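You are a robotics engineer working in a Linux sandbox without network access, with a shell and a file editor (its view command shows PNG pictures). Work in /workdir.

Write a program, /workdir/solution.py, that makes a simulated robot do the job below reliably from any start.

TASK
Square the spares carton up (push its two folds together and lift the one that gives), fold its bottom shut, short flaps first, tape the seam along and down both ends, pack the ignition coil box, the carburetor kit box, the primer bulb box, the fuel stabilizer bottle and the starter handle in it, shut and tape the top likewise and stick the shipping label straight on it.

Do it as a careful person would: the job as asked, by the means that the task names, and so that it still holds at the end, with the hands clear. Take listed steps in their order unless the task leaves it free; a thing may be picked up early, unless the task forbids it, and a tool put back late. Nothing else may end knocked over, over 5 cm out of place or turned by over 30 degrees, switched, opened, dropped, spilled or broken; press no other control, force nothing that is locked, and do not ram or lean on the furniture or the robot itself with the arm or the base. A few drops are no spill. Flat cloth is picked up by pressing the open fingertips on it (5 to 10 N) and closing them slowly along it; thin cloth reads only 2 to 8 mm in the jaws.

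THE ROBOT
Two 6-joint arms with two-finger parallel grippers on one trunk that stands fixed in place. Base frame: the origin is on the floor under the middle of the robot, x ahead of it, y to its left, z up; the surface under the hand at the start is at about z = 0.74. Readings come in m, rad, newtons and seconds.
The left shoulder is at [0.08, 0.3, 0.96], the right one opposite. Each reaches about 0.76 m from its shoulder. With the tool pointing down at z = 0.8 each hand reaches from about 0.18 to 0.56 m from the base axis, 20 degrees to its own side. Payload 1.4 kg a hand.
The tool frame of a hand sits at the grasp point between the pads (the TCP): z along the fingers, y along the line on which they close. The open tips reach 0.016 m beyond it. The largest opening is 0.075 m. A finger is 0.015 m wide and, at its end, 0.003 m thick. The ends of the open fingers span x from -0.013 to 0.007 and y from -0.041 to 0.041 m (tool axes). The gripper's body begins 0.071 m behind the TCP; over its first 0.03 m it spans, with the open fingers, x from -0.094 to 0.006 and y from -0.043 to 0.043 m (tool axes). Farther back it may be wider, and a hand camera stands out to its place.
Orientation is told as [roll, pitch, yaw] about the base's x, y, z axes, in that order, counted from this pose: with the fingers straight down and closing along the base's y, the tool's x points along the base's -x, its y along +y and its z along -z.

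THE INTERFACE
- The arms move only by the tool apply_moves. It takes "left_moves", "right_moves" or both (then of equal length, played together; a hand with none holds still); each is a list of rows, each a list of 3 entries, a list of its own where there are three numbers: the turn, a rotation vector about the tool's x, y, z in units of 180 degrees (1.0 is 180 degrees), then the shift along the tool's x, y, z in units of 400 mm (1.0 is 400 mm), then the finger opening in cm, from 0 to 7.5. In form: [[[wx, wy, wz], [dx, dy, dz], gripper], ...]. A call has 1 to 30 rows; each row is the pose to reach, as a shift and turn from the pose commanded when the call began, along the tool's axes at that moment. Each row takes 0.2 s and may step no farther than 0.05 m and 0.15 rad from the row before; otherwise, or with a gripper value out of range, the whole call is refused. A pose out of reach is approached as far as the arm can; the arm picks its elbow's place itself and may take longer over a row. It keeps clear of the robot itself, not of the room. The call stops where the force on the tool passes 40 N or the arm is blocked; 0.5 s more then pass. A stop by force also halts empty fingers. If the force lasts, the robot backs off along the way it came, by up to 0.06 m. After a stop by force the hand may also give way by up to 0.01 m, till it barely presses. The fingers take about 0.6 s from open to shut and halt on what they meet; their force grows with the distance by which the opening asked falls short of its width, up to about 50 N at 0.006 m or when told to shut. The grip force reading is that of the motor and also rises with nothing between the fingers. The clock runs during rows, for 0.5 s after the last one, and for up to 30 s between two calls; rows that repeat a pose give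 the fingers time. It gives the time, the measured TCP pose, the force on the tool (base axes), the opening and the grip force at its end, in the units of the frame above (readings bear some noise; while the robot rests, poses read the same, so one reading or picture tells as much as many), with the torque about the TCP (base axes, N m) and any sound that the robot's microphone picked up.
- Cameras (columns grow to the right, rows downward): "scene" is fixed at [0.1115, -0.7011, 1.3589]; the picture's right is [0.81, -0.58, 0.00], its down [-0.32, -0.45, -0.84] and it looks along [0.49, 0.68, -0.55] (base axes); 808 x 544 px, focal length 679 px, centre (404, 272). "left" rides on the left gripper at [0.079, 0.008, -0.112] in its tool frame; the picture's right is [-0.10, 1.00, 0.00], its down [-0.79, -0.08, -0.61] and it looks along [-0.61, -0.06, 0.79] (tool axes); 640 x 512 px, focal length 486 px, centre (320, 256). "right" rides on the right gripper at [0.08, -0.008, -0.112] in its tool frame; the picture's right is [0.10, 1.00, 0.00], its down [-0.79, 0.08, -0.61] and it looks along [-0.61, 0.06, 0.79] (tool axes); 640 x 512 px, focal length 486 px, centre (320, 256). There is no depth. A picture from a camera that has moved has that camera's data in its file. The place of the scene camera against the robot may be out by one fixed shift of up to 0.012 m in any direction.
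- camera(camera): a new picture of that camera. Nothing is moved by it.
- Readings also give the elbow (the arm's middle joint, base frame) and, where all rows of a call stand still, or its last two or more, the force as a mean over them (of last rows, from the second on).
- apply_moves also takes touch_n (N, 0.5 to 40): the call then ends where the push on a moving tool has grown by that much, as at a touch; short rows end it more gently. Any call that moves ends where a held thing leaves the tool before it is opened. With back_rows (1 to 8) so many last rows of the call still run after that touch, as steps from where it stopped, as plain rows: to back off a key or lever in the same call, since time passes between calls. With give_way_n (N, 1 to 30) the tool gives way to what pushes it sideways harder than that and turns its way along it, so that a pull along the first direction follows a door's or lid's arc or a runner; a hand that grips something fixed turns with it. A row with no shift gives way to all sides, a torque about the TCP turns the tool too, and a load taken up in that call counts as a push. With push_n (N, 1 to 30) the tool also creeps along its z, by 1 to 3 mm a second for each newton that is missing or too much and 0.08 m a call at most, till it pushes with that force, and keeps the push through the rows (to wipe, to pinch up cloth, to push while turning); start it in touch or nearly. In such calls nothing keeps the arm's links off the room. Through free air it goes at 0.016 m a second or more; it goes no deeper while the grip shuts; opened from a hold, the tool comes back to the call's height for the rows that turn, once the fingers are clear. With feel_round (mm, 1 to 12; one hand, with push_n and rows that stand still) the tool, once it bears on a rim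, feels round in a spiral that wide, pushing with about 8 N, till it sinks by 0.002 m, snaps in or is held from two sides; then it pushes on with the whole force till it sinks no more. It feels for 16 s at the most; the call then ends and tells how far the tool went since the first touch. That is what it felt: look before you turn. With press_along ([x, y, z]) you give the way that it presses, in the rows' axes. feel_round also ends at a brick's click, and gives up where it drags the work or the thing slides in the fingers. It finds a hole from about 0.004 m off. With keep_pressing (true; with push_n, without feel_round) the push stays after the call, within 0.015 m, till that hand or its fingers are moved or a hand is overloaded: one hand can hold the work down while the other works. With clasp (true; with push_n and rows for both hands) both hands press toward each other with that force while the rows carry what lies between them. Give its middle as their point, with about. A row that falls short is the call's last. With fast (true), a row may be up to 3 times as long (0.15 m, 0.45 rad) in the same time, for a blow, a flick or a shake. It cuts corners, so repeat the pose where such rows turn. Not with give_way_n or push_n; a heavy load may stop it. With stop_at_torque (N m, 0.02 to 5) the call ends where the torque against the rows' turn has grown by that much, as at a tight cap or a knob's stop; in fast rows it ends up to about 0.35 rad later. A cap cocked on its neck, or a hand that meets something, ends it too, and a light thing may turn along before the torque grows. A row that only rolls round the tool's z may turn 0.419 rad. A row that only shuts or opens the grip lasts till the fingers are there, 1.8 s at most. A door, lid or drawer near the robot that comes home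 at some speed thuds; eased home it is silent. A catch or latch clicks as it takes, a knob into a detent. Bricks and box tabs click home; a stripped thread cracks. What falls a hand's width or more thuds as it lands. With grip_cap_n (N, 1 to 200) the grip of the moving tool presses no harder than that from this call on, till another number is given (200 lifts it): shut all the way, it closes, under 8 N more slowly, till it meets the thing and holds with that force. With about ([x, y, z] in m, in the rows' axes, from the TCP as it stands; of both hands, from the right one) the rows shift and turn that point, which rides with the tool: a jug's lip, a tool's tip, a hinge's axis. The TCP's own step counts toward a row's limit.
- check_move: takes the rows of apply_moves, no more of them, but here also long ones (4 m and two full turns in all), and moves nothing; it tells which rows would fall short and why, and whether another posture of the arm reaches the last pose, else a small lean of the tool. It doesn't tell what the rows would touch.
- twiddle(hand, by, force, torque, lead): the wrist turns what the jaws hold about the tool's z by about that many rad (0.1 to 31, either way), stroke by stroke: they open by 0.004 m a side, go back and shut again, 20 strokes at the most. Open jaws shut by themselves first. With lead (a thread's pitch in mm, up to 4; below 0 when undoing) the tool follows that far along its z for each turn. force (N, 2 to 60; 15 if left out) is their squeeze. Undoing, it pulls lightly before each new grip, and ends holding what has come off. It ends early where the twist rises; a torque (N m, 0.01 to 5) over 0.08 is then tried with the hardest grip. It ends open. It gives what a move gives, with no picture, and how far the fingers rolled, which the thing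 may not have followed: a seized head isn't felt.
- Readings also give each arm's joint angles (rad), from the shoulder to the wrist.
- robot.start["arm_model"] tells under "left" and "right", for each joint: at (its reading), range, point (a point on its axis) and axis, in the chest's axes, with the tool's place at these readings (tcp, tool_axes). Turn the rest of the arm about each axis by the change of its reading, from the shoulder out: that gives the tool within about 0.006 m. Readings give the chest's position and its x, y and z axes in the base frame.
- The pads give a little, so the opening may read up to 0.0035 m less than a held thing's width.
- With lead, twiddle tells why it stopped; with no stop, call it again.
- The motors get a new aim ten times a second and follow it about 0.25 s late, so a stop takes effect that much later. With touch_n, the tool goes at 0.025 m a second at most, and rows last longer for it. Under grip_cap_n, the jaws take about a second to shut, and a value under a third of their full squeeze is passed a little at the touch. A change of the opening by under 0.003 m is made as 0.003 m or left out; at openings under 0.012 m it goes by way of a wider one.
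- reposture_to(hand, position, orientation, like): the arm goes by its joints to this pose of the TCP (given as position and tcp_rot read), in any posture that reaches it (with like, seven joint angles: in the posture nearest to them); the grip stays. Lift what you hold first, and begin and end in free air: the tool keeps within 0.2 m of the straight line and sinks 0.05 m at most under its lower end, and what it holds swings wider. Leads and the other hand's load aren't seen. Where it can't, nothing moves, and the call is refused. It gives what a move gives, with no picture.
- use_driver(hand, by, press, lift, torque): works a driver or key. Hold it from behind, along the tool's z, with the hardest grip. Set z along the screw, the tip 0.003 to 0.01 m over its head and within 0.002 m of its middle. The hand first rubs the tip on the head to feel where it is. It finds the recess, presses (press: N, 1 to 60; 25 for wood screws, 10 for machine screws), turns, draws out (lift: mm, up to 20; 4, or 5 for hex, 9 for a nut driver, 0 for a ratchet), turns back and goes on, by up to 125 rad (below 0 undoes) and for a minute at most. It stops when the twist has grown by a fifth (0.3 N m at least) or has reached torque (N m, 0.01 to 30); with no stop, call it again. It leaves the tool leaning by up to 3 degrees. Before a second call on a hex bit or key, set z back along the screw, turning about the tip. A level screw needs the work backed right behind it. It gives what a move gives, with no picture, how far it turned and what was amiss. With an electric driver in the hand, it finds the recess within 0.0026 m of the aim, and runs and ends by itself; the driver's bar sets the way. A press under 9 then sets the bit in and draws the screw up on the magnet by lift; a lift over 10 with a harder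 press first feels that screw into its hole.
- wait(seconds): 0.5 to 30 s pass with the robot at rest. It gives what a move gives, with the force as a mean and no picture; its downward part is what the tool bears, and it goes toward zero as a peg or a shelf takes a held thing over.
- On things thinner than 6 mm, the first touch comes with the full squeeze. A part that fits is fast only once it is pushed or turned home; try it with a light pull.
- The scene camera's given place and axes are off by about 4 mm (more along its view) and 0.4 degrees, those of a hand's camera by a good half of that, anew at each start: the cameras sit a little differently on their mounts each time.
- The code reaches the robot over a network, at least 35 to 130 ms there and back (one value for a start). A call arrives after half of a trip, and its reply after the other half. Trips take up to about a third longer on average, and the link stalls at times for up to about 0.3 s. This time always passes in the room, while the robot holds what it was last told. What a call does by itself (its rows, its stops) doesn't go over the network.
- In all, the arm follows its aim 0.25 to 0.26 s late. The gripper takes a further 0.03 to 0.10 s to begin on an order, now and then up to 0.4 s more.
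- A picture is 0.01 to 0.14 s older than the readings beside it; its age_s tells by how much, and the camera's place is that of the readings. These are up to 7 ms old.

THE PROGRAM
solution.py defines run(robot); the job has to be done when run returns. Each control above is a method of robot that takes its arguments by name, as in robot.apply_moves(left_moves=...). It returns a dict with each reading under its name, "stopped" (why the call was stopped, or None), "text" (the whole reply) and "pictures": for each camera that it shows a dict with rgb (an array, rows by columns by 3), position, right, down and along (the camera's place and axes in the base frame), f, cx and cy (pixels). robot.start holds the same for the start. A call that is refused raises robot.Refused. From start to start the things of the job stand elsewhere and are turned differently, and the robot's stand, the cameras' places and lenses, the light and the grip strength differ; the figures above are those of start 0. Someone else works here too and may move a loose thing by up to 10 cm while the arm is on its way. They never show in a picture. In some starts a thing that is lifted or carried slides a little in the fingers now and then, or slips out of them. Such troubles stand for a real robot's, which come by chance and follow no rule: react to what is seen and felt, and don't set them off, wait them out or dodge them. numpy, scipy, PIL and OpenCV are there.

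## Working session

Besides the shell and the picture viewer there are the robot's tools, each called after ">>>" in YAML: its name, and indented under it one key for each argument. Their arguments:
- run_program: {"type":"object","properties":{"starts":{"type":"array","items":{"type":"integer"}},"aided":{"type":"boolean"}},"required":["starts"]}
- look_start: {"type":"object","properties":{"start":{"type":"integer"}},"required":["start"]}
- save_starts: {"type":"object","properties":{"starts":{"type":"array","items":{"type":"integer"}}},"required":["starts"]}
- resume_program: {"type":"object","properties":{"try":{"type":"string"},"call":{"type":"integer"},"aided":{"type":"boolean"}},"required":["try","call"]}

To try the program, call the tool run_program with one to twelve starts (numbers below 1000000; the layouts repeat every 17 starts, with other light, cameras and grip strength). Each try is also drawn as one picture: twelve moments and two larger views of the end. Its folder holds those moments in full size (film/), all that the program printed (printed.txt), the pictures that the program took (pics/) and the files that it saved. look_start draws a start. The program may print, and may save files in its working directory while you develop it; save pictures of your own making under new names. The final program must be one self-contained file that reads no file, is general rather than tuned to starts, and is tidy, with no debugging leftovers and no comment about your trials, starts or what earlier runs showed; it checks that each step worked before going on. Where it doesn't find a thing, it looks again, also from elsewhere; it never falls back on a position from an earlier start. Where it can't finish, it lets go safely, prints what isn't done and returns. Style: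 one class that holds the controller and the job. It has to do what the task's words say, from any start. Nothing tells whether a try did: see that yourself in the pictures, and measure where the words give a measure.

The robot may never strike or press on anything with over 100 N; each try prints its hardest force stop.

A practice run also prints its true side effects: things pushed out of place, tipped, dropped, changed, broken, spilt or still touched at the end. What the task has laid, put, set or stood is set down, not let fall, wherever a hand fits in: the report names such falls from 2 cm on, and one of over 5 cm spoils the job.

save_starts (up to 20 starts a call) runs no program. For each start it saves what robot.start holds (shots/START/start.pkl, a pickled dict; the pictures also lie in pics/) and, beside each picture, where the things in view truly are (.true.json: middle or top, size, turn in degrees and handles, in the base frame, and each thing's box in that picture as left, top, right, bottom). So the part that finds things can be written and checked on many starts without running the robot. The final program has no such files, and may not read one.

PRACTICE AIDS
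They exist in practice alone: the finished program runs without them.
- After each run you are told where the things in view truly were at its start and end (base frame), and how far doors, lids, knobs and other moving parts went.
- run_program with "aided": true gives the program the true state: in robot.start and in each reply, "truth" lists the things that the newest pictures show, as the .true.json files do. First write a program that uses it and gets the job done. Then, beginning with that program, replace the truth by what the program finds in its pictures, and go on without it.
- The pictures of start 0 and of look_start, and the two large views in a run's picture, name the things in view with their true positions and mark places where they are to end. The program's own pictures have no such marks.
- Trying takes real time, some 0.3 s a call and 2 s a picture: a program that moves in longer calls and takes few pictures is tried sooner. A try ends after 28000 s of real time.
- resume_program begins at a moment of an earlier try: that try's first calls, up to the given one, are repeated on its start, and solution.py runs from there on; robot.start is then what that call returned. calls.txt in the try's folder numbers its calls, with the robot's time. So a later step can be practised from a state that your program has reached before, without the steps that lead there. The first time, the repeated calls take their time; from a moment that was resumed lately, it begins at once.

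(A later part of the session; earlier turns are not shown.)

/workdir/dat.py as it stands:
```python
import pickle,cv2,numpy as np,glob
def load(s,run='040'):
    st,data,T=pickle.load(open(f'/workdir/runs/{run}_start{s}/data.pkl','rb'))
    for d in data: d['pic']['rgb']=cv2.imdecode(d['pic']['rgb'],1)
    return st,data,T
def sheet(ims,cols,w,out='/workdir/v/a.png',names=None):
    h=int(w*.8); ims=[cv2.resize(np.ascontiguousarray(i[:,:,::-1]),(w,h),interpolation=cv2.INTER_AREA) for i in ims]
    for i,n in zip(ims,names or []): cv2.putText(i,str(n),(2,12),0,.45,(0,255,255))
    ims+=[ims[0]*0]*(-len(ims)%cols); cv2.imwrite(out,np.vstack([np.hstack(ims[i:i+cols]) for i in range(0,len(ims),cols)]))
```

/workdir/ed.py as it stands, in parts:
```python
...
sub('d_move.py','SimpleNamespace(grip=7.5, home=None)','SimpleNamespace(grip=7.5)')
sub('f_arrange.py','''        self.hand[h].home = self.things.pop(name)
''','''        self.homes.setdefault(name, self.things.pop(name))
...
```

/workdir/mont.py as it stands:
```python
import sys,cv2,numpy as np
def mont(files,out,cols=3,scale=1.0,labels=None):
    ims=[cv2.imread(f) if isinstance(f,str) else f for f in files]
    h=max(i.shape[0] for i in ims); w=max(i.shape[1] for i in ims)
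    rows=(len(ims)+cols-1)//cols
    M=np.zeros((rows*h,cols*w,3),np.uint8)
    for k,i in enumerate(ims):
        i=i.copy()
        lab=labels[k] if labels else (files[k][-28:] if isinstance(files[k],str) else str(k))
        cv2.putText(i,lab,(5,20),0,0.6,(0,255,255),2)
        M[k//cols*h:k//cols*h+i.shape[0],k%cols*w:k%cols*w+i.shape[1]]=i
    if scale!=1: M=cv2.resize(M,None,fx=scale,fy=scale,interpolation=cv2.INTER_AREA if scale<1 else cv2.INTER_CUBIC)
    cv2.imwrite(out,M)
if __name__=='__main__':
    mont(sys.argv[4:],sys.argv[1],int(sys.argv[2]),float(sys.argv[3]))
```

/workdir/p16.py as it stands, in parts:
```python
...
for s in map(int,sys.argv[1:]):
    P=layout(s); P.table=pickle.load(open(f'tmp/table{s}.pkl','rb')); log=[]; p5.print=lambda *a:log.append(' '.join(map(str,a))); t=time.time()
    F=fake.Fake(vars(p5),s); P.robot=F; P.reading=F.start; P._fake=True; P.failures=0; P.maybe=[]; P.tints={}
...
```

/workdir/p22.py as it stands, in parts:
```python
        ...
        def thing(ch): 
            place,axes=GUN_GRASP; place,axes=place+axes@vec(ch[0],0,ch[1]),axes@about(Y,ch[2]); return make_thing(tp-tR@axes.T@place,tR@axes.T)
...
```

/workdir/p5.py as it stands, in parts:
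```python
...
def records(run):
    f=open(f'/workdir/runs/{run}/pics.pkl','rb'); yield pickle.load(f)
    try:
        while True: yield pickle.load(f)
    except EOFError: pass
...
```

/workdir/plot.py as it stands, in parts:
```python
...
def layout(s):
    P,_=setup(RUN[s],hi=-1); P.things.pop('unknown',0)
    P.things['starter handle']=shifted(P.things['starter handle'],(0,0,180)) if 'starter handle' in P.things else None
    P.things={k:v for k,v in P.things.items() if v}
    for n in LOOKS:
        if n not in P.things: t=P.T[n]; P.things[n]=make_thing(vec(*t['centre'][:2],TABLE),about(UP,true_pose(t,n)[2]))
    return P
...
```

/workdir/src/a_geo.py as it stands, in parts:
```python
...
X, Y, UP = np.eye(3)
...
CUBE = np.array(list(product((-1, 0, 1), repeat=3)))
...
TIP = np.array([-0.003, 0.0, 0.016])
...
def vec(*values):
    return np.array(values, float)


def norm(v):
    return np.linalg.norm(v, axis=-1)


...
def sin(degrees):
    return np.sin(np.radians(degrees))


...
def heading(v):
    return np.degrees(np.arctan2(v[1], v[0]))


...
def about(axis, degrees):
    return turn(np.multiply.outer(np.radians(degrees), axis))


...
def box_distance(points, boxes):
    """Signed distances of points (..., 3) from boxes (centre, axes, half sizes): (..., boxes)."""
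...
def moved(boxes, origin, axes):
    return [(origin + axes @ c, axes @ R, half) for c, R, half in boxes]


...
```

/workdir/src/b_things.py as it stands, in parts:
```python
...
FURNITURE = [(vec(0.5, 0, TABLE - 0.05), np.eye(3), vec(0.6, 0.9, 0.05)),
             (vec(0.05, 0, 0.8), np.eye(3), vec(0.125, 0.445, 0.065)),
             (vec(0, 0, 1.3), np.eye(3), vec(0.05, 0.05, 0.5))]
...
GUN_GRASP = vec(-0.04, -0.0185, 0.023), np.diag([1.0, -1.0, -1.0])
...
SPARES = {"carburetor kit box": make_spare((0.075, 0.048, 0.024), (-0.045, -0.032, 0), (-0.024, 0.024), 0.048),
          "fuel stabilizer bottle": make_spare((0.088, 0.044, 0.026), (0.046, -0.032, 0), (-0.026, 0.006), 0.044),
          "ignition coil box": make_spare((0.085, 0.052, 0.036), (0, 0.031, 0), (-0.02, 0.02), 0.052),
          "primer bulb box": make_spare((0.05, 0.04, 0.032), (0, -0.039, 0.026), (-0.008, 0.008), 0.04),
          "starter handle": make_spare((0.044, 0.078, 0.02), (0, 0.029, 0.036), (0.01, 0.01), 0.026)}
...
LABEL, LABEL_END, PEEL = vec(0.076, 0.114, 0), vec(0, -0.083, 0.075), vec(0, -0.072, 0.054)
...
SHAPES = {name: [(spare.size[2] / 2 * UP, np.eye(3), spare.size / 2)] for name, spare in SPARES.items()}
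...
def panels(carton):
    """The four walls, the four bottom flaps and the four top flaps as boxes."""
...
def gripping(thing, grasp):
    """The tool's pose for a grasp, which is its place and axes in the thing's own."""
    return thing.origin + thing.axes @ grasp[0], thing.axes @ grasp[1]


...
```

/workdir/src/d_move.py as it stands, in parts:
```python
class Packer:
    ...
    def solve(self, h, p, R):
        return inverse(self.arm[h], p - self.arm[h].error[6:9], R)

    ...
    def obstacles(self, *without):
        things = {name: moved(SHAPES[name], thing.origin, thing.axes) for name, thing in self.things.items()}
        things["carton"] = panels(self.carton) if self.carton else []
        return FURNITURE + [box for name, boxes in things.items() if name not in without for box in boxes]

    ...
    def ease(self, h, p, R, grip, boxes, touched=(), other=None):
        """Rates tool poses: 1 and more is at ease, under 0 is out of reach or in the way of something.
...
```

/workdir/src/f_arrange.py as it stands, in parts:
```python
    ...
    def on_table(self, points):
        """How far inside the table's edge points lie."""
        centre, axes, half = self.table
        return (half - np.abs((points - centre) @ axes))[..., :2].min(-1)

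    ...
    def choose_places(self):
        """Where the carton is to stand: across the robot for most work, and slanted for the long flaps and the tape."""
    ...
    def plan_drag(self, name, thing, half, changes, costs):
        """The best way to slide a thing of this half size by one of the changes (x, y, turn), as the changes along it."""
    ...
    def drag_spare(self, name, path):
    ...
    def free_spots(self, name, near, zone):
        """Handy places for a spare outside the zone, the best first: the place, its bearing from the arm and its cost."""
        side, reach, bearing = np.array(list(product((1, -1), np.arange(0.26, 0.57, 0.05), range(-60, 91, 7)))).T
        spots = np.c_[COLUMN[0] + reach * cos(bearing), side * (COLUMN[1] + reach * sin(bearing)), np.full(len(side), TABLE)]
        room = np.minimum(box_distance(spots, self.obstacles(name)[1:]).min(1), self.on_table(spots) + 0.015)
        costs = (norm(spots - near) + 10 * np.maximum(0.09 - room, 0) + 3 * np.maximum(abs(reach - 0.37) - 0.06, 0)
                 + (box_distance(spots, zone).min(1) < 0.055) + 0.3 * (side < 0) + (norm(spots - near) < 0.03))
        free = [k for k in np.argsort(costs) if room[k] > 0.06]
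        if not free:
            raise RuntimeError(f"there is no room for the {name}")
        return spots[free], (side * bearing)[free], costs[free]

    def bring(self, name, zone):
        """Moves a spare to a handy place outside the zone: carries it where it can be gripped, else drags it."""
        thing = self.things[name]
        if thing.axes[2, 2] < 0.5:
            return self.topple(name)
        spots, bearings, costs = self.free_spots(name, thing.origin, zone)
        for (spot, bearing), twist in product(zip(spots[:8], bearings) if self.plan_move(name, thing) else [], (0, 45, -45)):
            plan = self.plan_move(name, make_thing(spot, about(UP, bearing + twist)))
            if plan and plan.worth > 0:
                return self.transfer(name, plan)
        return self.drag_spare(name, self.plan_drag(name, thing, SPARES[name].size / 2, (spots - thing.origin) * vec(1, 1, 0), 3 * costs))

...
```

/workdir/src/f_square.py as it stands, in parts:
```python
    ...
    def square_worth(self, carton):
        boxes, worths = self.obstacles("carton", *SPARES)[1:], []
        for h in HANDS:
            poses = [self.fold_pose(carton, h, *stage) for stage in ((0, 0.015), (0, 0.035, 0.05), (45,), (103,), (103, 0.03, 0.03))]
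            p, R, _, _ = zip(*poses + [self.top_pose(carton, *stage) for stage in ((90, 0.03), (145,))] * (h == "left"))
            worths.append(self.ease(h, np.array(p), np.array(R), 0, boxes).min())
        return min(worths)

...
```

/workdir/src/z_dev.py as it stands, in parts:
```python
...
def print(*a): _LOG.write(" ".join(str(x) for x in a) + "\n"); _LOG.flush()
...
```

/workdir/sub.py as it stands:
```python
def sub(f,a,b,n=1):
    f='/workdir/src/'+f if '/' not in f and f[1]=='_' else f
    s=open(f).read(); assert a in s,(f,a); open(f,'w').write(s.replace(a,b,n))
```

```bash
cd /workdir && python3 - <<'E'
import p5
for r in list(p5.records('074_start14')):
    if isinstance(r,dict) and 'png' in r and 915<r['n']<960: print(r['n'],r['source'],r['eye'].round(2),end=' | ')
E
echo; grep -n "label\|Trouble" runs/074_start11/log.txt | cut -c1-160 | head -20; cat pv.py p5.py
```

```text
916 scene [0.08 0.88 1.31] | 920 right [ 0.43 -0.3   0.87] | 932 left [0.15 0.23 1.09] | 934 right [ 0.25 -0.22  1.15] | 935 scene [0.08 0.88 1.31] | 939 right [ 0.43 -0.3   0.87] | 941 right [ 0.41 -0.28  0.89] | 942 scene [0.08 0.88 1.31] | 945 right [ 0.55 -0.56  1.09] | 946 scene [0.08 0.88 1.31] | 949 right [ 0.54 -0.47  0.99] | 950 scene [0.08 0.88 1.31] | 952 right [ 0.25 -0.46  0.99] | 953 scene [0.08 0.88 1.31] | 958 left [0.22 0.29 1.09] | 
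4:   find label f #46 -15 -2 mm -1.4 deg 0.67 346 | -68 4 mm 177.8 deg 0.37 355
368:Trouble: the tape has a gap, or doesn't hold the flaps down
417:Trouble: the tape has a gap, or doesn't hold the flaps down
463:Trouble: the tape has a gap, or doesn't hold the flaps down
478:Trouble: the tape didn't stick
501:Trouble: the carton didn't come to stand as it should
521:Trouble: the carton didn't come to stand as it should
544:Trouble: the carton didn't come to stand as it should
547:Not done: taping the top, labelling the carton, checking the label
"""pv.py cols width  run:call:cam[:x0,y0,x1,y1] ..."""
from p5 import *
ims=[]
for a in sys.argv[3:]:
    run,n,cam,*crop=a.split(':'); it=records(run.replace('_','_start')); next(it)
    d=min((d for d in it if d['source']==cam and abs(d['n']-int(n))<40),key=lambda d:abs(d['n']-int(n)))
    im=cv2.imdecode(d['png'],1)[:,:,::-1].copy()
    if crop: x0,y0,x1,y1=map(int,crop[0].split(',')); im=im[y0:y1,x0:x1]
    w=int(sys.argv[2]); im=cv2.resize(im,(w,w*im.shape[0]//im.shape[1]),interpolation=cv2.INTER_CUBIC if w>im.shape[1] else cv2.INTER_AREA)
    cv2.putText(im,f"{run} #{d['n']}",(4,16),0,.55,(0,255,255),2); ims.append(im)
import mont; mont.mont(ims,'v/a.png',int(sys.argv[1]),1,['']*len(ims))
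"""offline harness on pics.pkl / states.pkl"""
import glob,sys,time,os,pickle
os.chdir('/workdir')
from dat import sheet
exec(''.join(open(f).read() for f in sorted(glob.glob('/workdir/src/[a-z]_*.py'))))
class Rob:
    rows=0; Refused=Exception
def records(run):
    f=open(f'/workdir/runs/{run}/pics.pkl','rb'); yield pickle.load(f)
    try:
        while True: yield pickle.load(f)
    except EOFError: pass
def setup(run,call=10**6,lo=0,hi=None,rgb=False):
    it=records(run); r=Rob(); r.start=next(it); os.makedirs('tmp/p',exist_ok=True); os.chdir('tmp/p'); P=Dev(r,state=(run,call)); os.chdir('/workdir'); pics=[]
    P.save=lambda:0
    for d in it:
        if not lo<=d['n']<=(hi or call): continue
        p=SimpleNamespace(**d); im=cv2.imdecode(p.png,1)
        hid=shadow(p,p.cover); hid[410:]|=p.source in HANDS; p.image=develop(im,hid); pics.append(p)
        if rgb: p.rgb=im
        del p.png
    P.place_cameras(pics)
    if run<'072' and pics: P.learn_tints(pics)
    else:
        for p in pics: balance(p,P.tints[p.source])
    return P,pics
def draw(P,p,name,thing,size=None,mag=1):
    im=cv2.resize(p.rgb,None,fx=mag,fy=mag,interpolation=cv2.INTER_CUBIC); U=[]
    for b,c in parts_of(name,thing):
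        w,pl,px,nm=outline(p,b,P.obstacles(name,'unknown'))
        if not len(w): continue
        sc=p.focal/max(norm(b[0][0]-p.eye),.15); off,vis=find_edges(p,c,px,nm,max(3,round(.006*sc))); U+=list(px[vis])
        for u,o,v in zip(px,off,vis):
            if v: cv2.circle(im,tuple((u*mag*16-8).astype(int)),24,(0,255,0) if abs(o)<max(2,.003*sc) else (255,0,255),-1,cv2.LINE_AA,4)
    if len(U)<8: return None
    if size is None: return im
    c=(np.min(U,0)+np.max(U,0))/2*mag; s=int(max(np.ptp(U,axis=0).max()*1.3,size)*mag)
    return cv2.getRectSubPix(im,(int(s*1.25),s),tuple(c))
```

```bash
cd /workdir && python3 pv.py 3 520 074_14:920:right 074_14:939:right 074_14:941:right 074_14:945:right 074_14:949:right 074_14:952:right && echo ok
```

```text
ok
```

View /workdir/v/a.png

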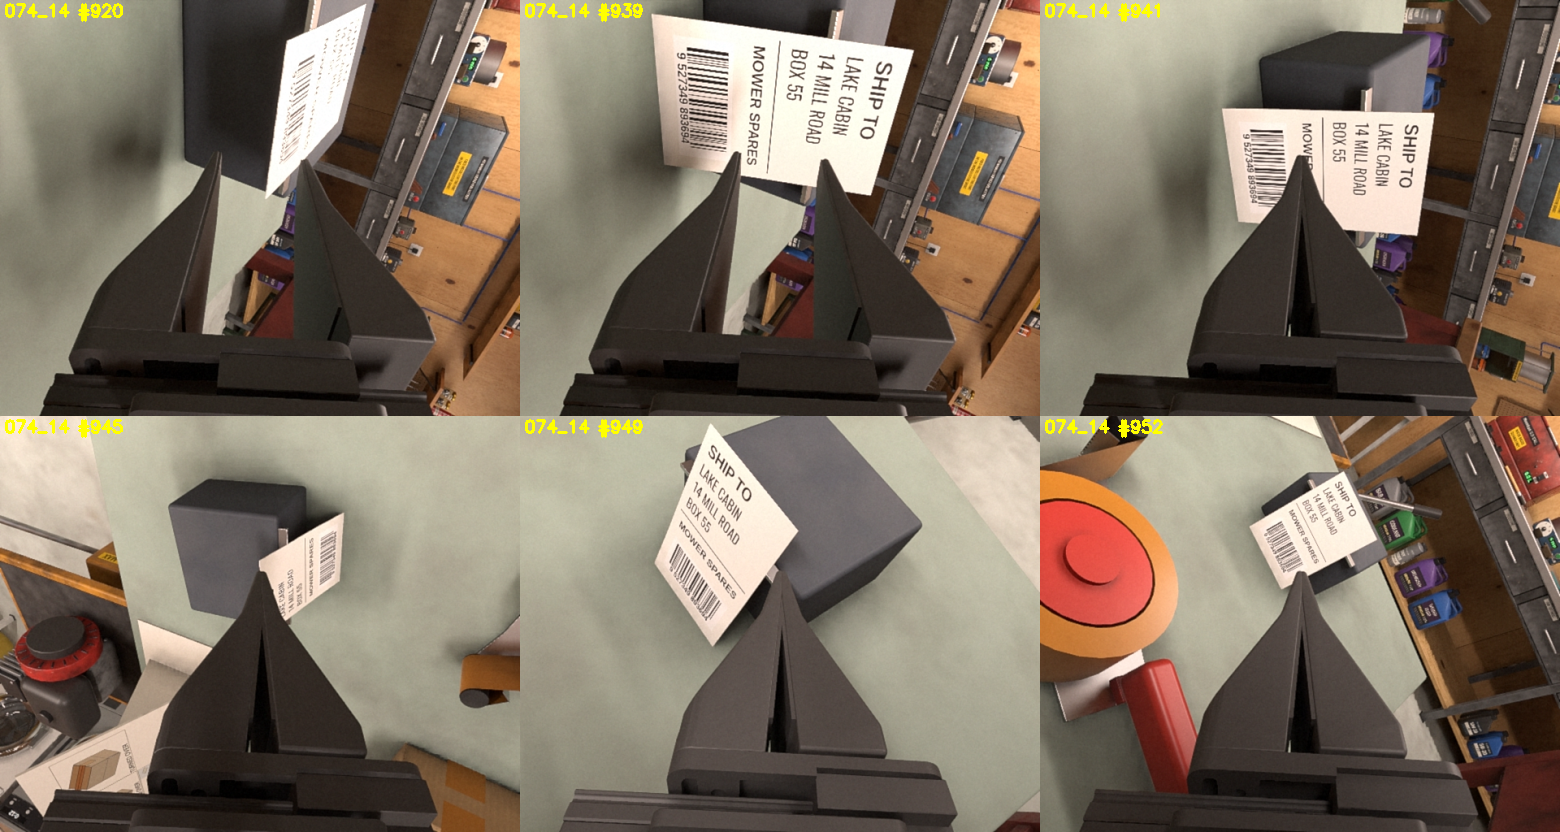

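```bash
cd /workdir && python3 - <<'E'
import p5
from p5 import np
for r in list(p5.records('074_start14')):
    if isinstance(r,dict) and 'png' in r and r['n'] in (920,941,949,1000,980):
        for k in ('shipping label','label feeder'):
            if k in r['truth']: print(r['n'],{a:b for a,b in r['truth'][k].items() if a not in('box',)})
E
cat plot.py | head -40; grep -A14 -E "^(start )?15" v/truth.txt | cut -c1-250 | head -20
```

```text
920 {'name': 'shipping label', 'centre': [0.657, -0.356, 0.815], 'size': [0.076, 0.114, 0.0], 'yaw': -82.0, 'tilt': 0, 'foot_top_z': [0.814, 0.816]}
920 {'name': 'label feeder', 'centre': [0.683, -0.353, 0.777], 'size': [0.12, 0.118, 0.075], 'yaw': -82.0, 'tilt': 0, 'foot_top_z': [0.74, 0.815]}
941 {'name': 'shipping label', 'centre': [0.617, -0.361, 0.794], 'size': [0.076, 0.114, 0.0], 'yaw': -82.0, 'tilt': 71, 'foot_top_z': [0.74, 0.848]}
941 {'name': 'label feeder', 'centre': [0.683, -0.353, 0.777], 'size': [0.12, 0.118, 0.075], 'yaw': -82.0, 'tilt': 0, 'foot_top_z': [0.74, 0.815]}
949 {'name': 'shipping label', 'centre': [0.617, -0.361, 0.794], 'size': [0.076, 0.114, 0.0], 'yaw': -82.0, 'tilt': 71, 'foot_top_z': [0.74, 0.848]}
949 {'name': 'label feeder', 'centre': [0.683, -0.353, 0.777], 'size': [0.12, 0.118, 0.075], 'yaw': -82.0, 'tilt': 0, 'foot_top_z': [0.74, 0.815]}
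980 {'name': 'shipping label', 'centre': [0.617, -0.361, 0.794], 'size': [0.076, 0.114, 0.0], 'yaw': -82.0, 'tilt': 71, 'foot_top_z': [0.74, 0.848]}
980 {'name': 'label feeder', 'centre': [0.683, -0.353, 0.777], 'size': [0.12, 0.118, 0.075], 'yaw': -82.0, 'tilt': 0, 'foot_top_z': [0.74, 0.815]}
from p5 import *
RUN={s:('070' if s in (0,3,5,9,13,15) else '071')+f'_start{s}' for s in range(17)}
def layout(s):
    P,_=setup(RUN[s],hi=-1); P.things.pop('unknown',0)
    P.things['starter handle']=shifted(P.things['starter handle'],(0,0,180)) if 'starter handle' in P.things else None
    P.things={k:v for k,v in P.things.items() if v}
    for n in LOOKS:
        if n not in P.things: t=P.T[n]; P.things[n]=make_thing(vec(*t['centre'][:2],TABLE),about(UP,true_pose(t,n)[2]))
    return P
def plot(P,title='',sc=330):
    im=np.full((370,int(1.42*sc),3),255,'u1'); f=lambda p:(int(im.shape[1]/2-p[1]*sc),int(295-p[0]*sc))
    def box(b,col): cv2.polylines(im,[cv2.convexHull(np.array([f(b[0]+b[1]@(c*b[2])) for c in CUBE]))],True,col,1,cv2.LINE_AA)
    box(FURNITURE[1],(150,150,150))
    for y in(.3,-.3): cv2.circle(im,f((.06,y)),int(.53*sc),(220,220,220))
    if hasattr(P,'place'): cv2.circle(im,f(P.place),int(.13*sc),(200,200,255))
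    for b in panels(P.carton): box(b,(190,130,0))
    for n,t in P.things.items():
        for b in moved(SHAPES[n],t.origin,t.axes)[:1 if n=='leaflet' else 9]+moved([LABEL_BOX]*(n=='label feeder'),t.origin,t.axes): box(b,{'i':(0,0,255),'c':(0,160,0),'p':(255,140,0),'f':(200,0,0),'t':(255,0,0)}.get(n[0],(0,0,0)))
    cv2.putText(im,str(title),(3,14),0,.5,(0,0,0)); return im
if __name__=='__main__':
    ims=[]
    for s in range(17):
        P=layout(s); P.place=vec(.4,-.01); ims.append(plot(P,s))
    sheet(ims,5,390)
15 L [0.3136, 0.3559, 0.9548] R [0.273, -0.366, 0.9551] [0.007, -0.011, 0.012] chest [0.0001, -0.0001, 0.9599] cam [0.6317 0.6582 1.3981] 747.3 486.4 486.4
     spares carton [0.301, -0.247, 0.742] [0.21, 0.096, 0.004] -125.0
     ignition coil box [0.477, -0.168, 0.758] [0.085, 0.052, 0.036] 41.0
     spares carton inside [0.266, -0.223, 0.818] [0.198, 0.138] -125.0
     carburetor kit box [0.6, -0.028, 0.752] [0.075, 0.048, 0.024] 48.0
     primer bulb box [0.513, 0.047, 0.756] [0.05, 0.04, 0.032] 43.0
     fuel stabilizer bottle [0.357, 0.067, 0.753] [0.088, 0.044, 0.026] -119.0
     starter handle [0.368, -0.039, 0.75] [0.078, 0.044, 0.02] 42.0
     shipping label [0.053, -0.526, 0.815] [0.076, 0.114, 0.0] -157.0
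     spares carton back wall [0.216, -0.37, 0.751] [0.156, -0.457, 0.749] 178.0
     spares carton left wall [0.318, -0.222, 0.748] [0.275, -0.284, 0.749] 2.0
     leaflet [0.486, -0.49, 0.873] [0.42, 0.193, 0.265] -137.0
16 L [0.3333, 0.276, 0.9546] R [0.2718, -0.0158, 0.9563] [0.014, 0.002, 0.005] chest [0.0002, 0.0, 0.9602] cam [ 0.1592 -2.0235  1.9432] 747.3 486.4 486.4
     spares carton [0.334, 0.103, 0.742] [0.21, 0.096, 0.004] -83.0
     ignition coil box [0.621, 0.263, 0.758] [0.085, 0.052, 0.036] -125.0
```

View /workdir/shots/15/pics/000_scene.png

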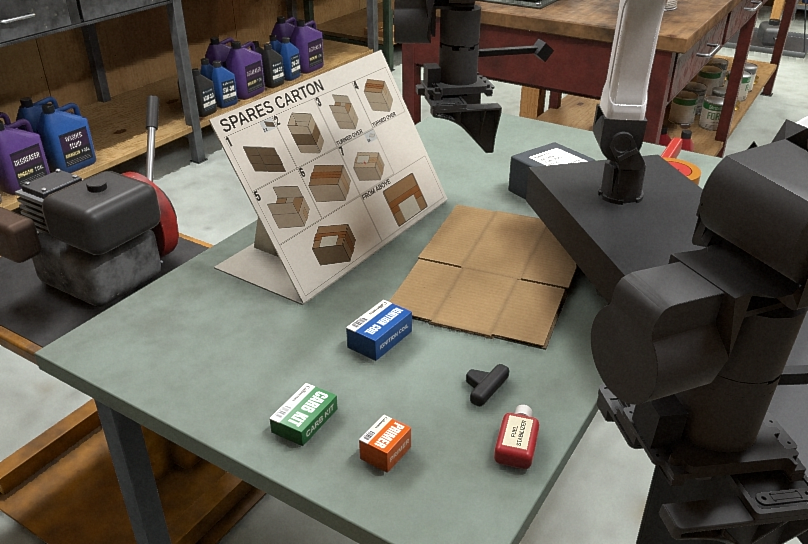

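```bash
cd /workdir && cat > p31.py <<'E'
from plot import *
s=15; P=layout(s); P.table=pickle.load(open(f'tmp/table{s}.pkl','rb'))
def plot2(P,sc=620,extra=()):
    im=np.full((760,1000,3),255,'u1'); f=lambda p:(int(380-p[1]*sc),int(520-p[0]*sc))
    def box(b,col): cv2.polylines(im,[cv2.convexHull(np.array([f(b[0]+b[1]@(c*b[2])) for c in CUBE]))],True,col,1,cv2.LINE_AA)
    box(FURNITURE[1],(150,150,150)); box(P.table,(0,120,0))
    for x in np.arange(-.3,.81,.1): cv2.putText(im,'%.1f'%x,(2,f((x,0))[1]),0,.4,(0,0,0))
    for y in np.arange(-.9,.6,.1): cv2.putText(im,'%.1f'%y,(f((0,y))[0]-10,750),0,.4,(0,0,0))
    for y in(.3,-.3): cv2.circle(im,f((.06,y)),int(.53*sc),(220,220,220)); cv2.circle(im,f((.06,y)),4,(0,0,0))
    for b in panels(P.carton): box(b,(190,130,0))
    for b in extra: box(b,(200,200,255))
    for n,t in P.things.items():
        for b in moved(SHAPES[n],t.origin,t.axes): box(b,{'i':(0,0,255),'c':(0,160,0),'p':(255,140,0),'f':(200,0,0),'t':(255,0,0)}.get(n[0],(0,0,0)))
    cv2.imwrite('v/a.png',im[:,:,::-1])
if __name__=='__main__':
    P.failures=0; P.choose_places(); plot2(P,extra=panels(P.across)[:4]+panels(P.slanted)[:4])
    for n,t in P.things.items(): print(n,t.origin.round(3),round(heading(t.axes[:,0])))
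    print(np.degrees(P.arm['right'].range).round())
E
python3 p31.py
```

```text
   places [0.39  0.    0.863] [ 0.42  -0.02   0.863] 143.99999999999997
leaflet [ 0.484 -0.492  0.74 ] -137
starter handle [ 0.363 -0.044  0.74 ] -45
primer bulb box [0.51  0.046 0.74 ] -136
ignition coil box [ 0.474 -0.167  0.74 ] 41
fuel stabilizer bottle [0.354 0.066 0.74 ] -120
carburetor kit box [ 0.595 -0.029  0.74 ] -134
tape gun [-0.177 -0.525  0.74 ] 48
label feeder [ 0.063 -0.55   0.74 ] -157
[[-148.  173.]
 [ -88.  118.]
 [   2.  175.]
 [ -88.   88.]
 [   2.  178.]
 [-118.  118.]]
```

View /workdir/v/a.png

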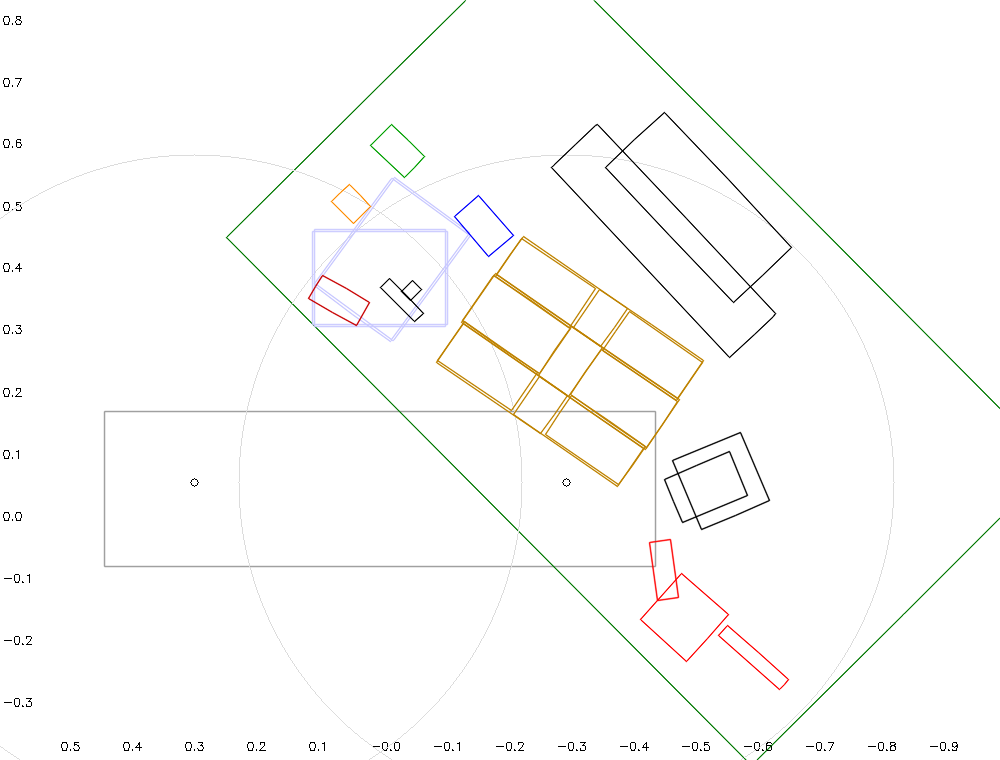

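```bash
cd /workdir && cat > p32.py <<'E'
from plot import *
s=15; P=layout(s); P.table=pickle.load(open(f'tmp/table{s}.pkl','rb')); P.failures=0; P.choose_places()
g=P.things['tape gun']; p,R=gripping(g,GUN_GRASP); q,m=P.solve('right',p,R); print('gun',np.degrees(q).round(),m, P.ease('right',p[None],R[None],4.8,P.obstacles('tape gun')[1:]), P.ease('right',p[None]+.065*UP,R[None],4.8,P.obstacles('tape gun')[1:]))
for k in range(17):
    Q=layout(k); g=Q.things['tape gun']; p,R=gripping(g,GUN_GRASP); q,m=Q.solve('right',p,R); print(k,g.origin[:2].round(2),round(heading(g.axes[:,0])),np.degrees(q[0,[0,5]]).round(),m.round(2),end=' | '); f=Q.things['label feeder']; print(f.origin[:2].round(2),round(heading(f.axes[:,0])), 'table',round(heading(Q.things['leaflet'].axes[:,0])))
f=P.things['label feeder']
boxes = P.obstacles("carton", "label feeder", *SPARES) + moved(SHAPES["label feeder"][:1], f.origin, f.axes)
for yaw in range(-120,121,15):
    row=[]
    for flip in (0,180):
        for tilt in (15,28,42,55):
            G=about(UP,yaw)@about(X,-90-tilt)@about(UP,flip); spot=LABEL_END+.012*Y+ X*sin(yaw)*(.038-.014); gg=spot-G@TIP
            p=f.origin+f.axes@gg; R=f.axes@G
            row.append('%5.2f/%5.2f'%(P.solve('right',p,R)[1][0],P.ease('right',p[None],R[None],2.,boxes)[0]))
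    print(yaw,*row)
E
python3 p32.py
```

```text
   places [0.39  0.    0.863] [ 0.42  -0.02   0.863] 143.99999999999997
gun [[-133.   45.   94.   41.   90.   -1.]] [0.258] [1.9833] [1.9833]Traceback (most recent call last):
  File "/workdir/p32.py", line 5, in <module>
    Q=layout(k); g=Q.things['tape gun']; p,R=gripping(g,GUN_GRASP); q,m=Q.solve('right',p,R); print(k,g.origin[:2].round(2),round(heading(g.axes[:,0])),np.degrees(q[0,[0,5]]).round(),m.round(2),end=' | '); f=Q.things['label feeder']; print(f.origin[:2].round(2),round(heading(f.axes[:,0])), 'table',round(heading(Q.things['leaflet'].axes[:,0])))
                                                                                              ~~~~~^^^^^^^^^^^^^^^^^^^^^^^^^^^^^^^^^^^^^^^^^^^^^^^^^^^^^^^^^^^^^^^^^^^^^^^^^^^^^^^^^^^^^^^^^^^^^^^^^^^^^^^^^
TypeError: print() got an unexpected keyword argument 'end'
```

```bash
cd /workdir && sed -i "s/,m.round(2),end=' | '); f=Q.things\['label feeder'\]; print(f/,m.round(2),' | ',(f:=Q.things['label feeder']) and '',f/" p32.py && python3 p32.py
```

```text
   places [0.39  0.    0.863] [ 0.42  -0.02   0.863] 143.99999999999997
gun [[-133.   45.   94.   41.   90.   -1.]] [0.258] [1.9833] [1.9833]
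0 [ 0.35 -0.3 ] 87 [-15.  79.] [0.68]  |   [ 0.55 -0.33] -63 table -85
1 [ 0.35 -0.38] 91 [-27.  62.] [0.88]  |   [ 0.57 -0.45] -62 table -90
2 [ 0.3  -0.42] 91 [-39.  50.] [0.84]  |   [ 0.45 -0.38] -101 table -89
3 [ 0.39 -0.35] 92 [-21.  67.] [0.9]  |   [ 0.56 -0.33] -63 table -93
4 [ 0.28 -0.39] 93 [-36.  51.] [0.72]  |   [ 0.52 -0.36] -100 table -90
5 [ 0.34 -0.4 ] 81 [-35.  64.] [0.82]  |   [ 0.55 -0.3 ] -92 table -90
6 [ 0.28 -0.41] 90 [-40.  50.] [0.74]  |   [ 0.46 -0.32] -113 table -87
7 [ 0.34 -0.32] 103 [-17.  60.] [0.82]  |   [ 0.56 -0.29] -126 table -89
8 [ 0.38 -0.47] 88 [-37.  55.] [0.83]  |   [ 0.54 -0.42] -67 table -91
9 [ 0.49 -0.37] 94 [-19.  67.] [0.49]  |   [ 0.68 -0.28] -77 table -89
10 [ 0.34 -0.41] 93 [-32.  55.] [0.92]  |   [ 0.57 -0.4 ] -53 table -91
11 [ 0.41 -0.42] 84 [-31.  65.] [0.84]  |   [ 0.61 -0.47] -95 table -91
12 [ 0.25 -0.34] 94 [-28.  58.] [0.57]  |   [ 0.44 -0.37] -61 table -83
13 [ 0.28 -0.43] 89 [-43.  49.] [0.79]  |   [ 0.48 -0.3 ] -100 table -87
14 [ 0.37 -0.4 ] 90 [-30.  60.] [0.91]  |   [ 0.67 -0.35] -82 table -91
15 [-0.18 -0.53] 48 [-133.   -1.] [0.26]  |   [ 0.06 -0.55] -157 table -137
16 [ 0.41 -0.43] 97 [-28.  55.] [0.77]  |   [ 0.66 -0.36] -97 table -77
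-120  0.09/-1.74  0.32/-0.81  0.52/-0.66  0.56/ 0.03  0.21/-2.74  0.14/-2.76 -0.06/-0.64 -0.26/-2.37
-105  0.24/-1.40  0.48/-0.79  0.53/-0.09  0.50/-0.07  0.26/-3.96  0.05/-2.89 -0.21/-1.91 -0.48/-4.17
-90  0.43/-1.82  0.47/-1.45  0.45/-1.38  0.43/-1.71  0.20/-4.45 -0.07/-0.79 -0.41/-3.62 -0.77/-6.58
-75  0.38/-3.13  0.37/-3.27  0.35/-3.20  0.35/-2.43  0.12/-4.58 -0.25/-2.24 -0.73/-6.28 -0.98/-8.29
-60  0.25/-5.27  0.21/-4.54  0.16/-3.21  0.20/-1.59  0.02/-0.02 -0.58/-4.96 -0.82/-7.04 -0.37/-3.26
-45  0.06/-4.58 -0.07/-0.77 -0.05/-0.54  0.06/-1.35 -0.13/-1.26 -1.31/-11.12 -0.58/-5.04 -0.08/-0.80
-30 -0.87/-7.39 -0.35/-3.12 -0.20/-1.80 -0.04/-0.50 -1.44/-12.19 -1.28/-10.87 -0.20/-1.83 -0.05/-0.62
-15 -1.32/-11.18 -1.06/-8.97 -0.56/-4.82 -0.08/-0.79 -0.27/-2.45 -0.24/-2.14 -0.09/-0.88  0.05/-1.32
0 -0.23/-2.06 -1.00/-8.54 -0.53/-4.55 -0.21/-1.96 -0.28/-2.50 -0.17/-1.60  0.01/-0.07  0.20/-1.45
15 -0.33/-2.89 -0.45/-3.93 -0.95/-8.10 -0.82/-6.99 -0.16/-1.50 -0.08/-0.84  0.06/-2.86  0.23/-2.07
30 -0.24/-2.20 -0.19/-1.72 -0.55/-4.74 -0.89/-7.55 -0.04/-0.51  0.02/-0.01  0.13/-1.35  0.27/-0.88
45 -0.13/-1.26 -0.08/-0.80 -0.29/-2.55 -0.55/-4.77  0.08/-1.53  0.12/-0.85  0.21/-0.05  0.33/ 0.67
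60 -0.02/-0.30  0.02/-2.18 -0.09/-0.94 -0.30/-2.64  0.03/-1.64  0.23/ 0.26  0.30/ 1.10  0.40/ 1.28
75  0.01/-0.10  0.13/-0.80  0.06/-1.24 -0.09/-0.92 -0.11/-1.11  0.11/ 0.14  0.34/ 0.75  0.48/ 1.44
90 -0.11/-1.10  0.07/-0.21  0.19/ 0.10  0.08/-0.25 -0.22/-2.00  0.00/-0.17  0.23/ 0.37  0.43/ 0.78
105 -0.21/-1.88 -0.02/-0.32  0.18/-0.26  0.24/ 0.09 -0.29/-2.60 -0.08/-0.81  0.15/-0.10  0.36/ 0.17
120 -0.27/-2.43 -0.08/-0.83  0.13/-0.66  0.33/ 0.03 -0.33/-2.91 -0.12/-1.16  0.11/-0.66  0.32/ 0.03
```

```bash
cd /workdir && cp -r src tmp/src_080 && python3 - <<'E'
from sub import sub
sub('f_arrange.py','''np.arange(0.26, 0.57, 0.05), range(-60, 91, 7)))).T''','''np.arange(0.26, 0.57, 0.05), range(-60, 125, 7)))).T''')
sub('f_arrange.py','''                 + (box_distance(spots, zone).min(1) < 0.055) + 0.3 * (side < 0) + (norm(spots - near) < 0.03))
''','''                 + 0.3 * (side < 0) + (norm(spots - near) < 0.03) + 9 * (room < 0.06))
        inside = box_distance(spots, zone).min(1) < 0.055
        costs = costs + inside * (1 + 2 * norm(spots - spots[np.argmin(costs + 9 * inside)]))
''')
sub('f_arrange.py','''        return self.drag_spare(name, self.plan_drag(name, thing, SPARES[name].size / 2, (spots - thing.origin) * vec(1, 1, 0), 3 * costs))''',
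'''        shifts = (spots - thing.origin) * vec(1, 1, 0)
        return self.drag_spare(name, self.plan_drag(name, thing, SPARES[name].size / 2, shifts, 3 * costs + 60 * np.maximum(norm(shifts) - 0.25, 0)))''')
sub('f_square.py','''            worths.append(self.ease(h, np.array(p), np.array(R), 0, boxes).min())''','''            worths += [self.ease(h, np.array(p), np.array(R), 0, boxes).min(), 20 * (self.on_table(p[0]) - 0.02)]''')
E
time ./p16.sh 15; cut -c1-150 tmp/fake15.txt | grep -v "^  #" | head -70
```

```text
15 t 1029.3 cpu 48 Trouble: the label is out of reach at label:2164 < attempt:2219 Trouble: the label is out of reach at label:2164 < attempt:2219 Trouble: the label is out of reach
   places [0.39  0.    0.863] [ 0.42  -0.02   0.863] 143.99999999999997
   drag plan carton [0.0671 0.1235 9.7334] [ 0.1342  0.247  19.4667] 2.86
   press carton {'left': array([-0.1, -0.4, -0.9]), 'right': array([-0.3,  0.2, -0.9])} 0.86
   astray ['carburetor kit box', 'fuel stabilizer bottle', 'ignition coil box', 'primer bulb box', 'starter handle']
   move plan fuel st left 0.0 0.0 0.0 -0.009999999999999998 0.0 0.0 1.3
   move plan fuel st right 0.0 0.0 -10.0 -0.009999999999999998 0.0 0.0 1.27
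   move plan fuel st right 0.0 180.0 -10.0 -0.009999999999999998 0.0 0.0 1.27
   grip fuel st 0.044 0
   astray ['carburetor kit box', 'ignition coil box', 'primer bulb box', 'starter handle']
   move plan starter left 180.0 0.0 -5.0 0.01 0.0 0.0 1.28
   move plan starter right 0.0 0.0 0.0 0.01 0.0 0.0 1.3
   move plan starter right 180.0 0.0 0.0 0.01 0.0 0.0 1.3
   grip starter 0.026 0
   astray ['carburetor kit box', 'ignition coil box', 'primer bulb box']
   move plan primer  left 180.0 0.0 20.0 0.0 0.0 0.0 1.23
   move plan primer  right 0.0 0.0 -30.0 0.0 0.0 0.0 1.2
   move plan primer  right 0.0 180.0 -30.0 -0.004 0.0 0.0 0.94
   grip primer  0.04 0
   astray ['carburetor kit box', 'ignition coil box']
   move plan ignitio right 180.0 0.0 0.0 0.0 0.0 0.0 1.3
   move plan ignitio right 180.0 0.0 -5.0 0.0 0.0 0.0 -0.01
   move plan ignitio right 180.0 0.0 -40.0 0.02 0.0 0.0 -0.25
   move plan ignitio right 180.0 0.0 0.0 0.0 0.0 0.0 1.3
   grip ignitio 0.052 0
   astray ['carburetor kit box']
   move plan carbure right 0.0 0.0 -40.0 0.0 0.0 0.0 1.17
   move plan carbure right 0.0 180.0 -40.0 -0.012 0.0 0.0 0.02
   grip carbure 0.048 0
   astray []
   press carton {'left': array([-0.1, -0.2, -1. ]), 'right': array([-0.1, -0.1, -1. ])} 1.27
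   drag plan carton [0. 0. 0.] [0. 0. 0.] -1.14
   astray []
   lift 2: r 0.1498 skew 2 [ 4.7 17.4 -0.6] [-0.1 -0.1  0.1]
   lift 10: r 0.1498 skew 10 [ 4.7 17.4 -1.5] [-0.1 -0.1  0.1]
   lift 25: r 0.1498 skew 25 [ 4.3 15.9 -5.5] [-0.1 -0.1  0.1]
   lift 45: r 0.1499 skew 45 [ 2.9 10.9 -8.5] [-0.  -0.1  0.1]
   lift 70: r 0.1500 skew 70 [ 1.4  5.1 -8.7] [-0. -0.  0.]
   lift 100: r 0.1500 skew 100 [ -0.1  -0.4 -14.1] [-0. -0.  0.]
MARK squaring the carton up call 1000000 t 236.3 cpu 16
   carry [0.39 0.  ] -90 [ 1. -0.  0.] 1.09 (array([-1., -0., -0.]), {'right': ((84), (52), (180), (0)), 'left': ((258), (58), (0), (0))})
   carry [0.39 0.  ] -90 [ 0. -0. -1.] 0.5 (array([-1., -0., -0.]), {'left': ((204), (58), (0), (0)), 'right': ((156), (58), (180), (0))})
   plans [0.86, 0.85]
   sweep left 0 off 0.001 f 0.0 [0. 0. 0.]
   sweep right 0 off 0.001 f 0.0 [0. 0. 0.]
   sweep left 22 off 0.000 f 2.1 [-0.1 -1.9 -0.8]
   sweep right 22 off 0.000 f 2.1 [ 0.1  1.9 -0.8]
   sweep left 44 off 0.000 f 2.1 [-0.1 -1.5 -1.4]
   sweep right 44 off 0.000 f 2.1 [ 0.1  1.5 -1.4]
   sweep left 66 off 0.000 f 2.1 [-0.  -0.9 -1.9]
   sweep right 66 off 0.000 f 2.1 [ 0.   0.9 -1.9]
   sweep left 88 off 0.000 f 2.1 [-0.  -0.1 -2.1]
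   sweep right 88 off 0.000 f 2.1 [ 0.   0.1 -2.1]
   plans [0.43, 0.5]
   sweep left 52 off 0.000 f 0.0 [0. 0. 0.]
   sweep right 52 off 0.000 f 0.0 [0. 0. 0.]
   sweep left 74 off 0.000 f 2.3 [-0.  -0.6 -2.2]
   sweep right 74 off 0.000 f 2.3 [ 0.   0.6 -2.2]
   sweep left 93 off 0.000 f 2.3 [ 0.   0.1 -2.3]
   sweep right 93 off 0.000 f 2.3 [-0.  -0.1 -2.3]
   sweep left 90 off 0.000 f 0.0 [0. 0. 0.]
   sweep right 90 off 0.000 f 0.0 [0. 0. 0.]
   sweep left 112 off 0.000 f 2.3 [ 0.   0.8 -2.1]
   sweep right 112 off 0.000 f 2.3 [-0.  -0.8 -2.1]
   sweep left 134 off 0.000 f 2.3 [ 0.1  1.6 -1.7]
   sweep right 134 off 0.000 f 2.3 [-0.1 -1.6 -1.7]
   sweep left 156 off 0.000 f 2.3 [ 0.1  2.1 -1. ]
   sweep right 156 off 0.000 f 2.3 [-0.1 -2.1 -1. ]
MARK folding the bottom's short flaps call 1000000 t 318.0 cpu 20
   carry [ 0.42 -0.02] -36 [ 0.  0. -1.] 1.13 (array([-1., -0., -0.]), {'left': ((198), (52), (0), (0)), 'right': ((246), (58), (180), (0))})
   plans [0.66, 0.86]
real	0m49.302s
user	0m44.305s
sys	0m0.488s
```

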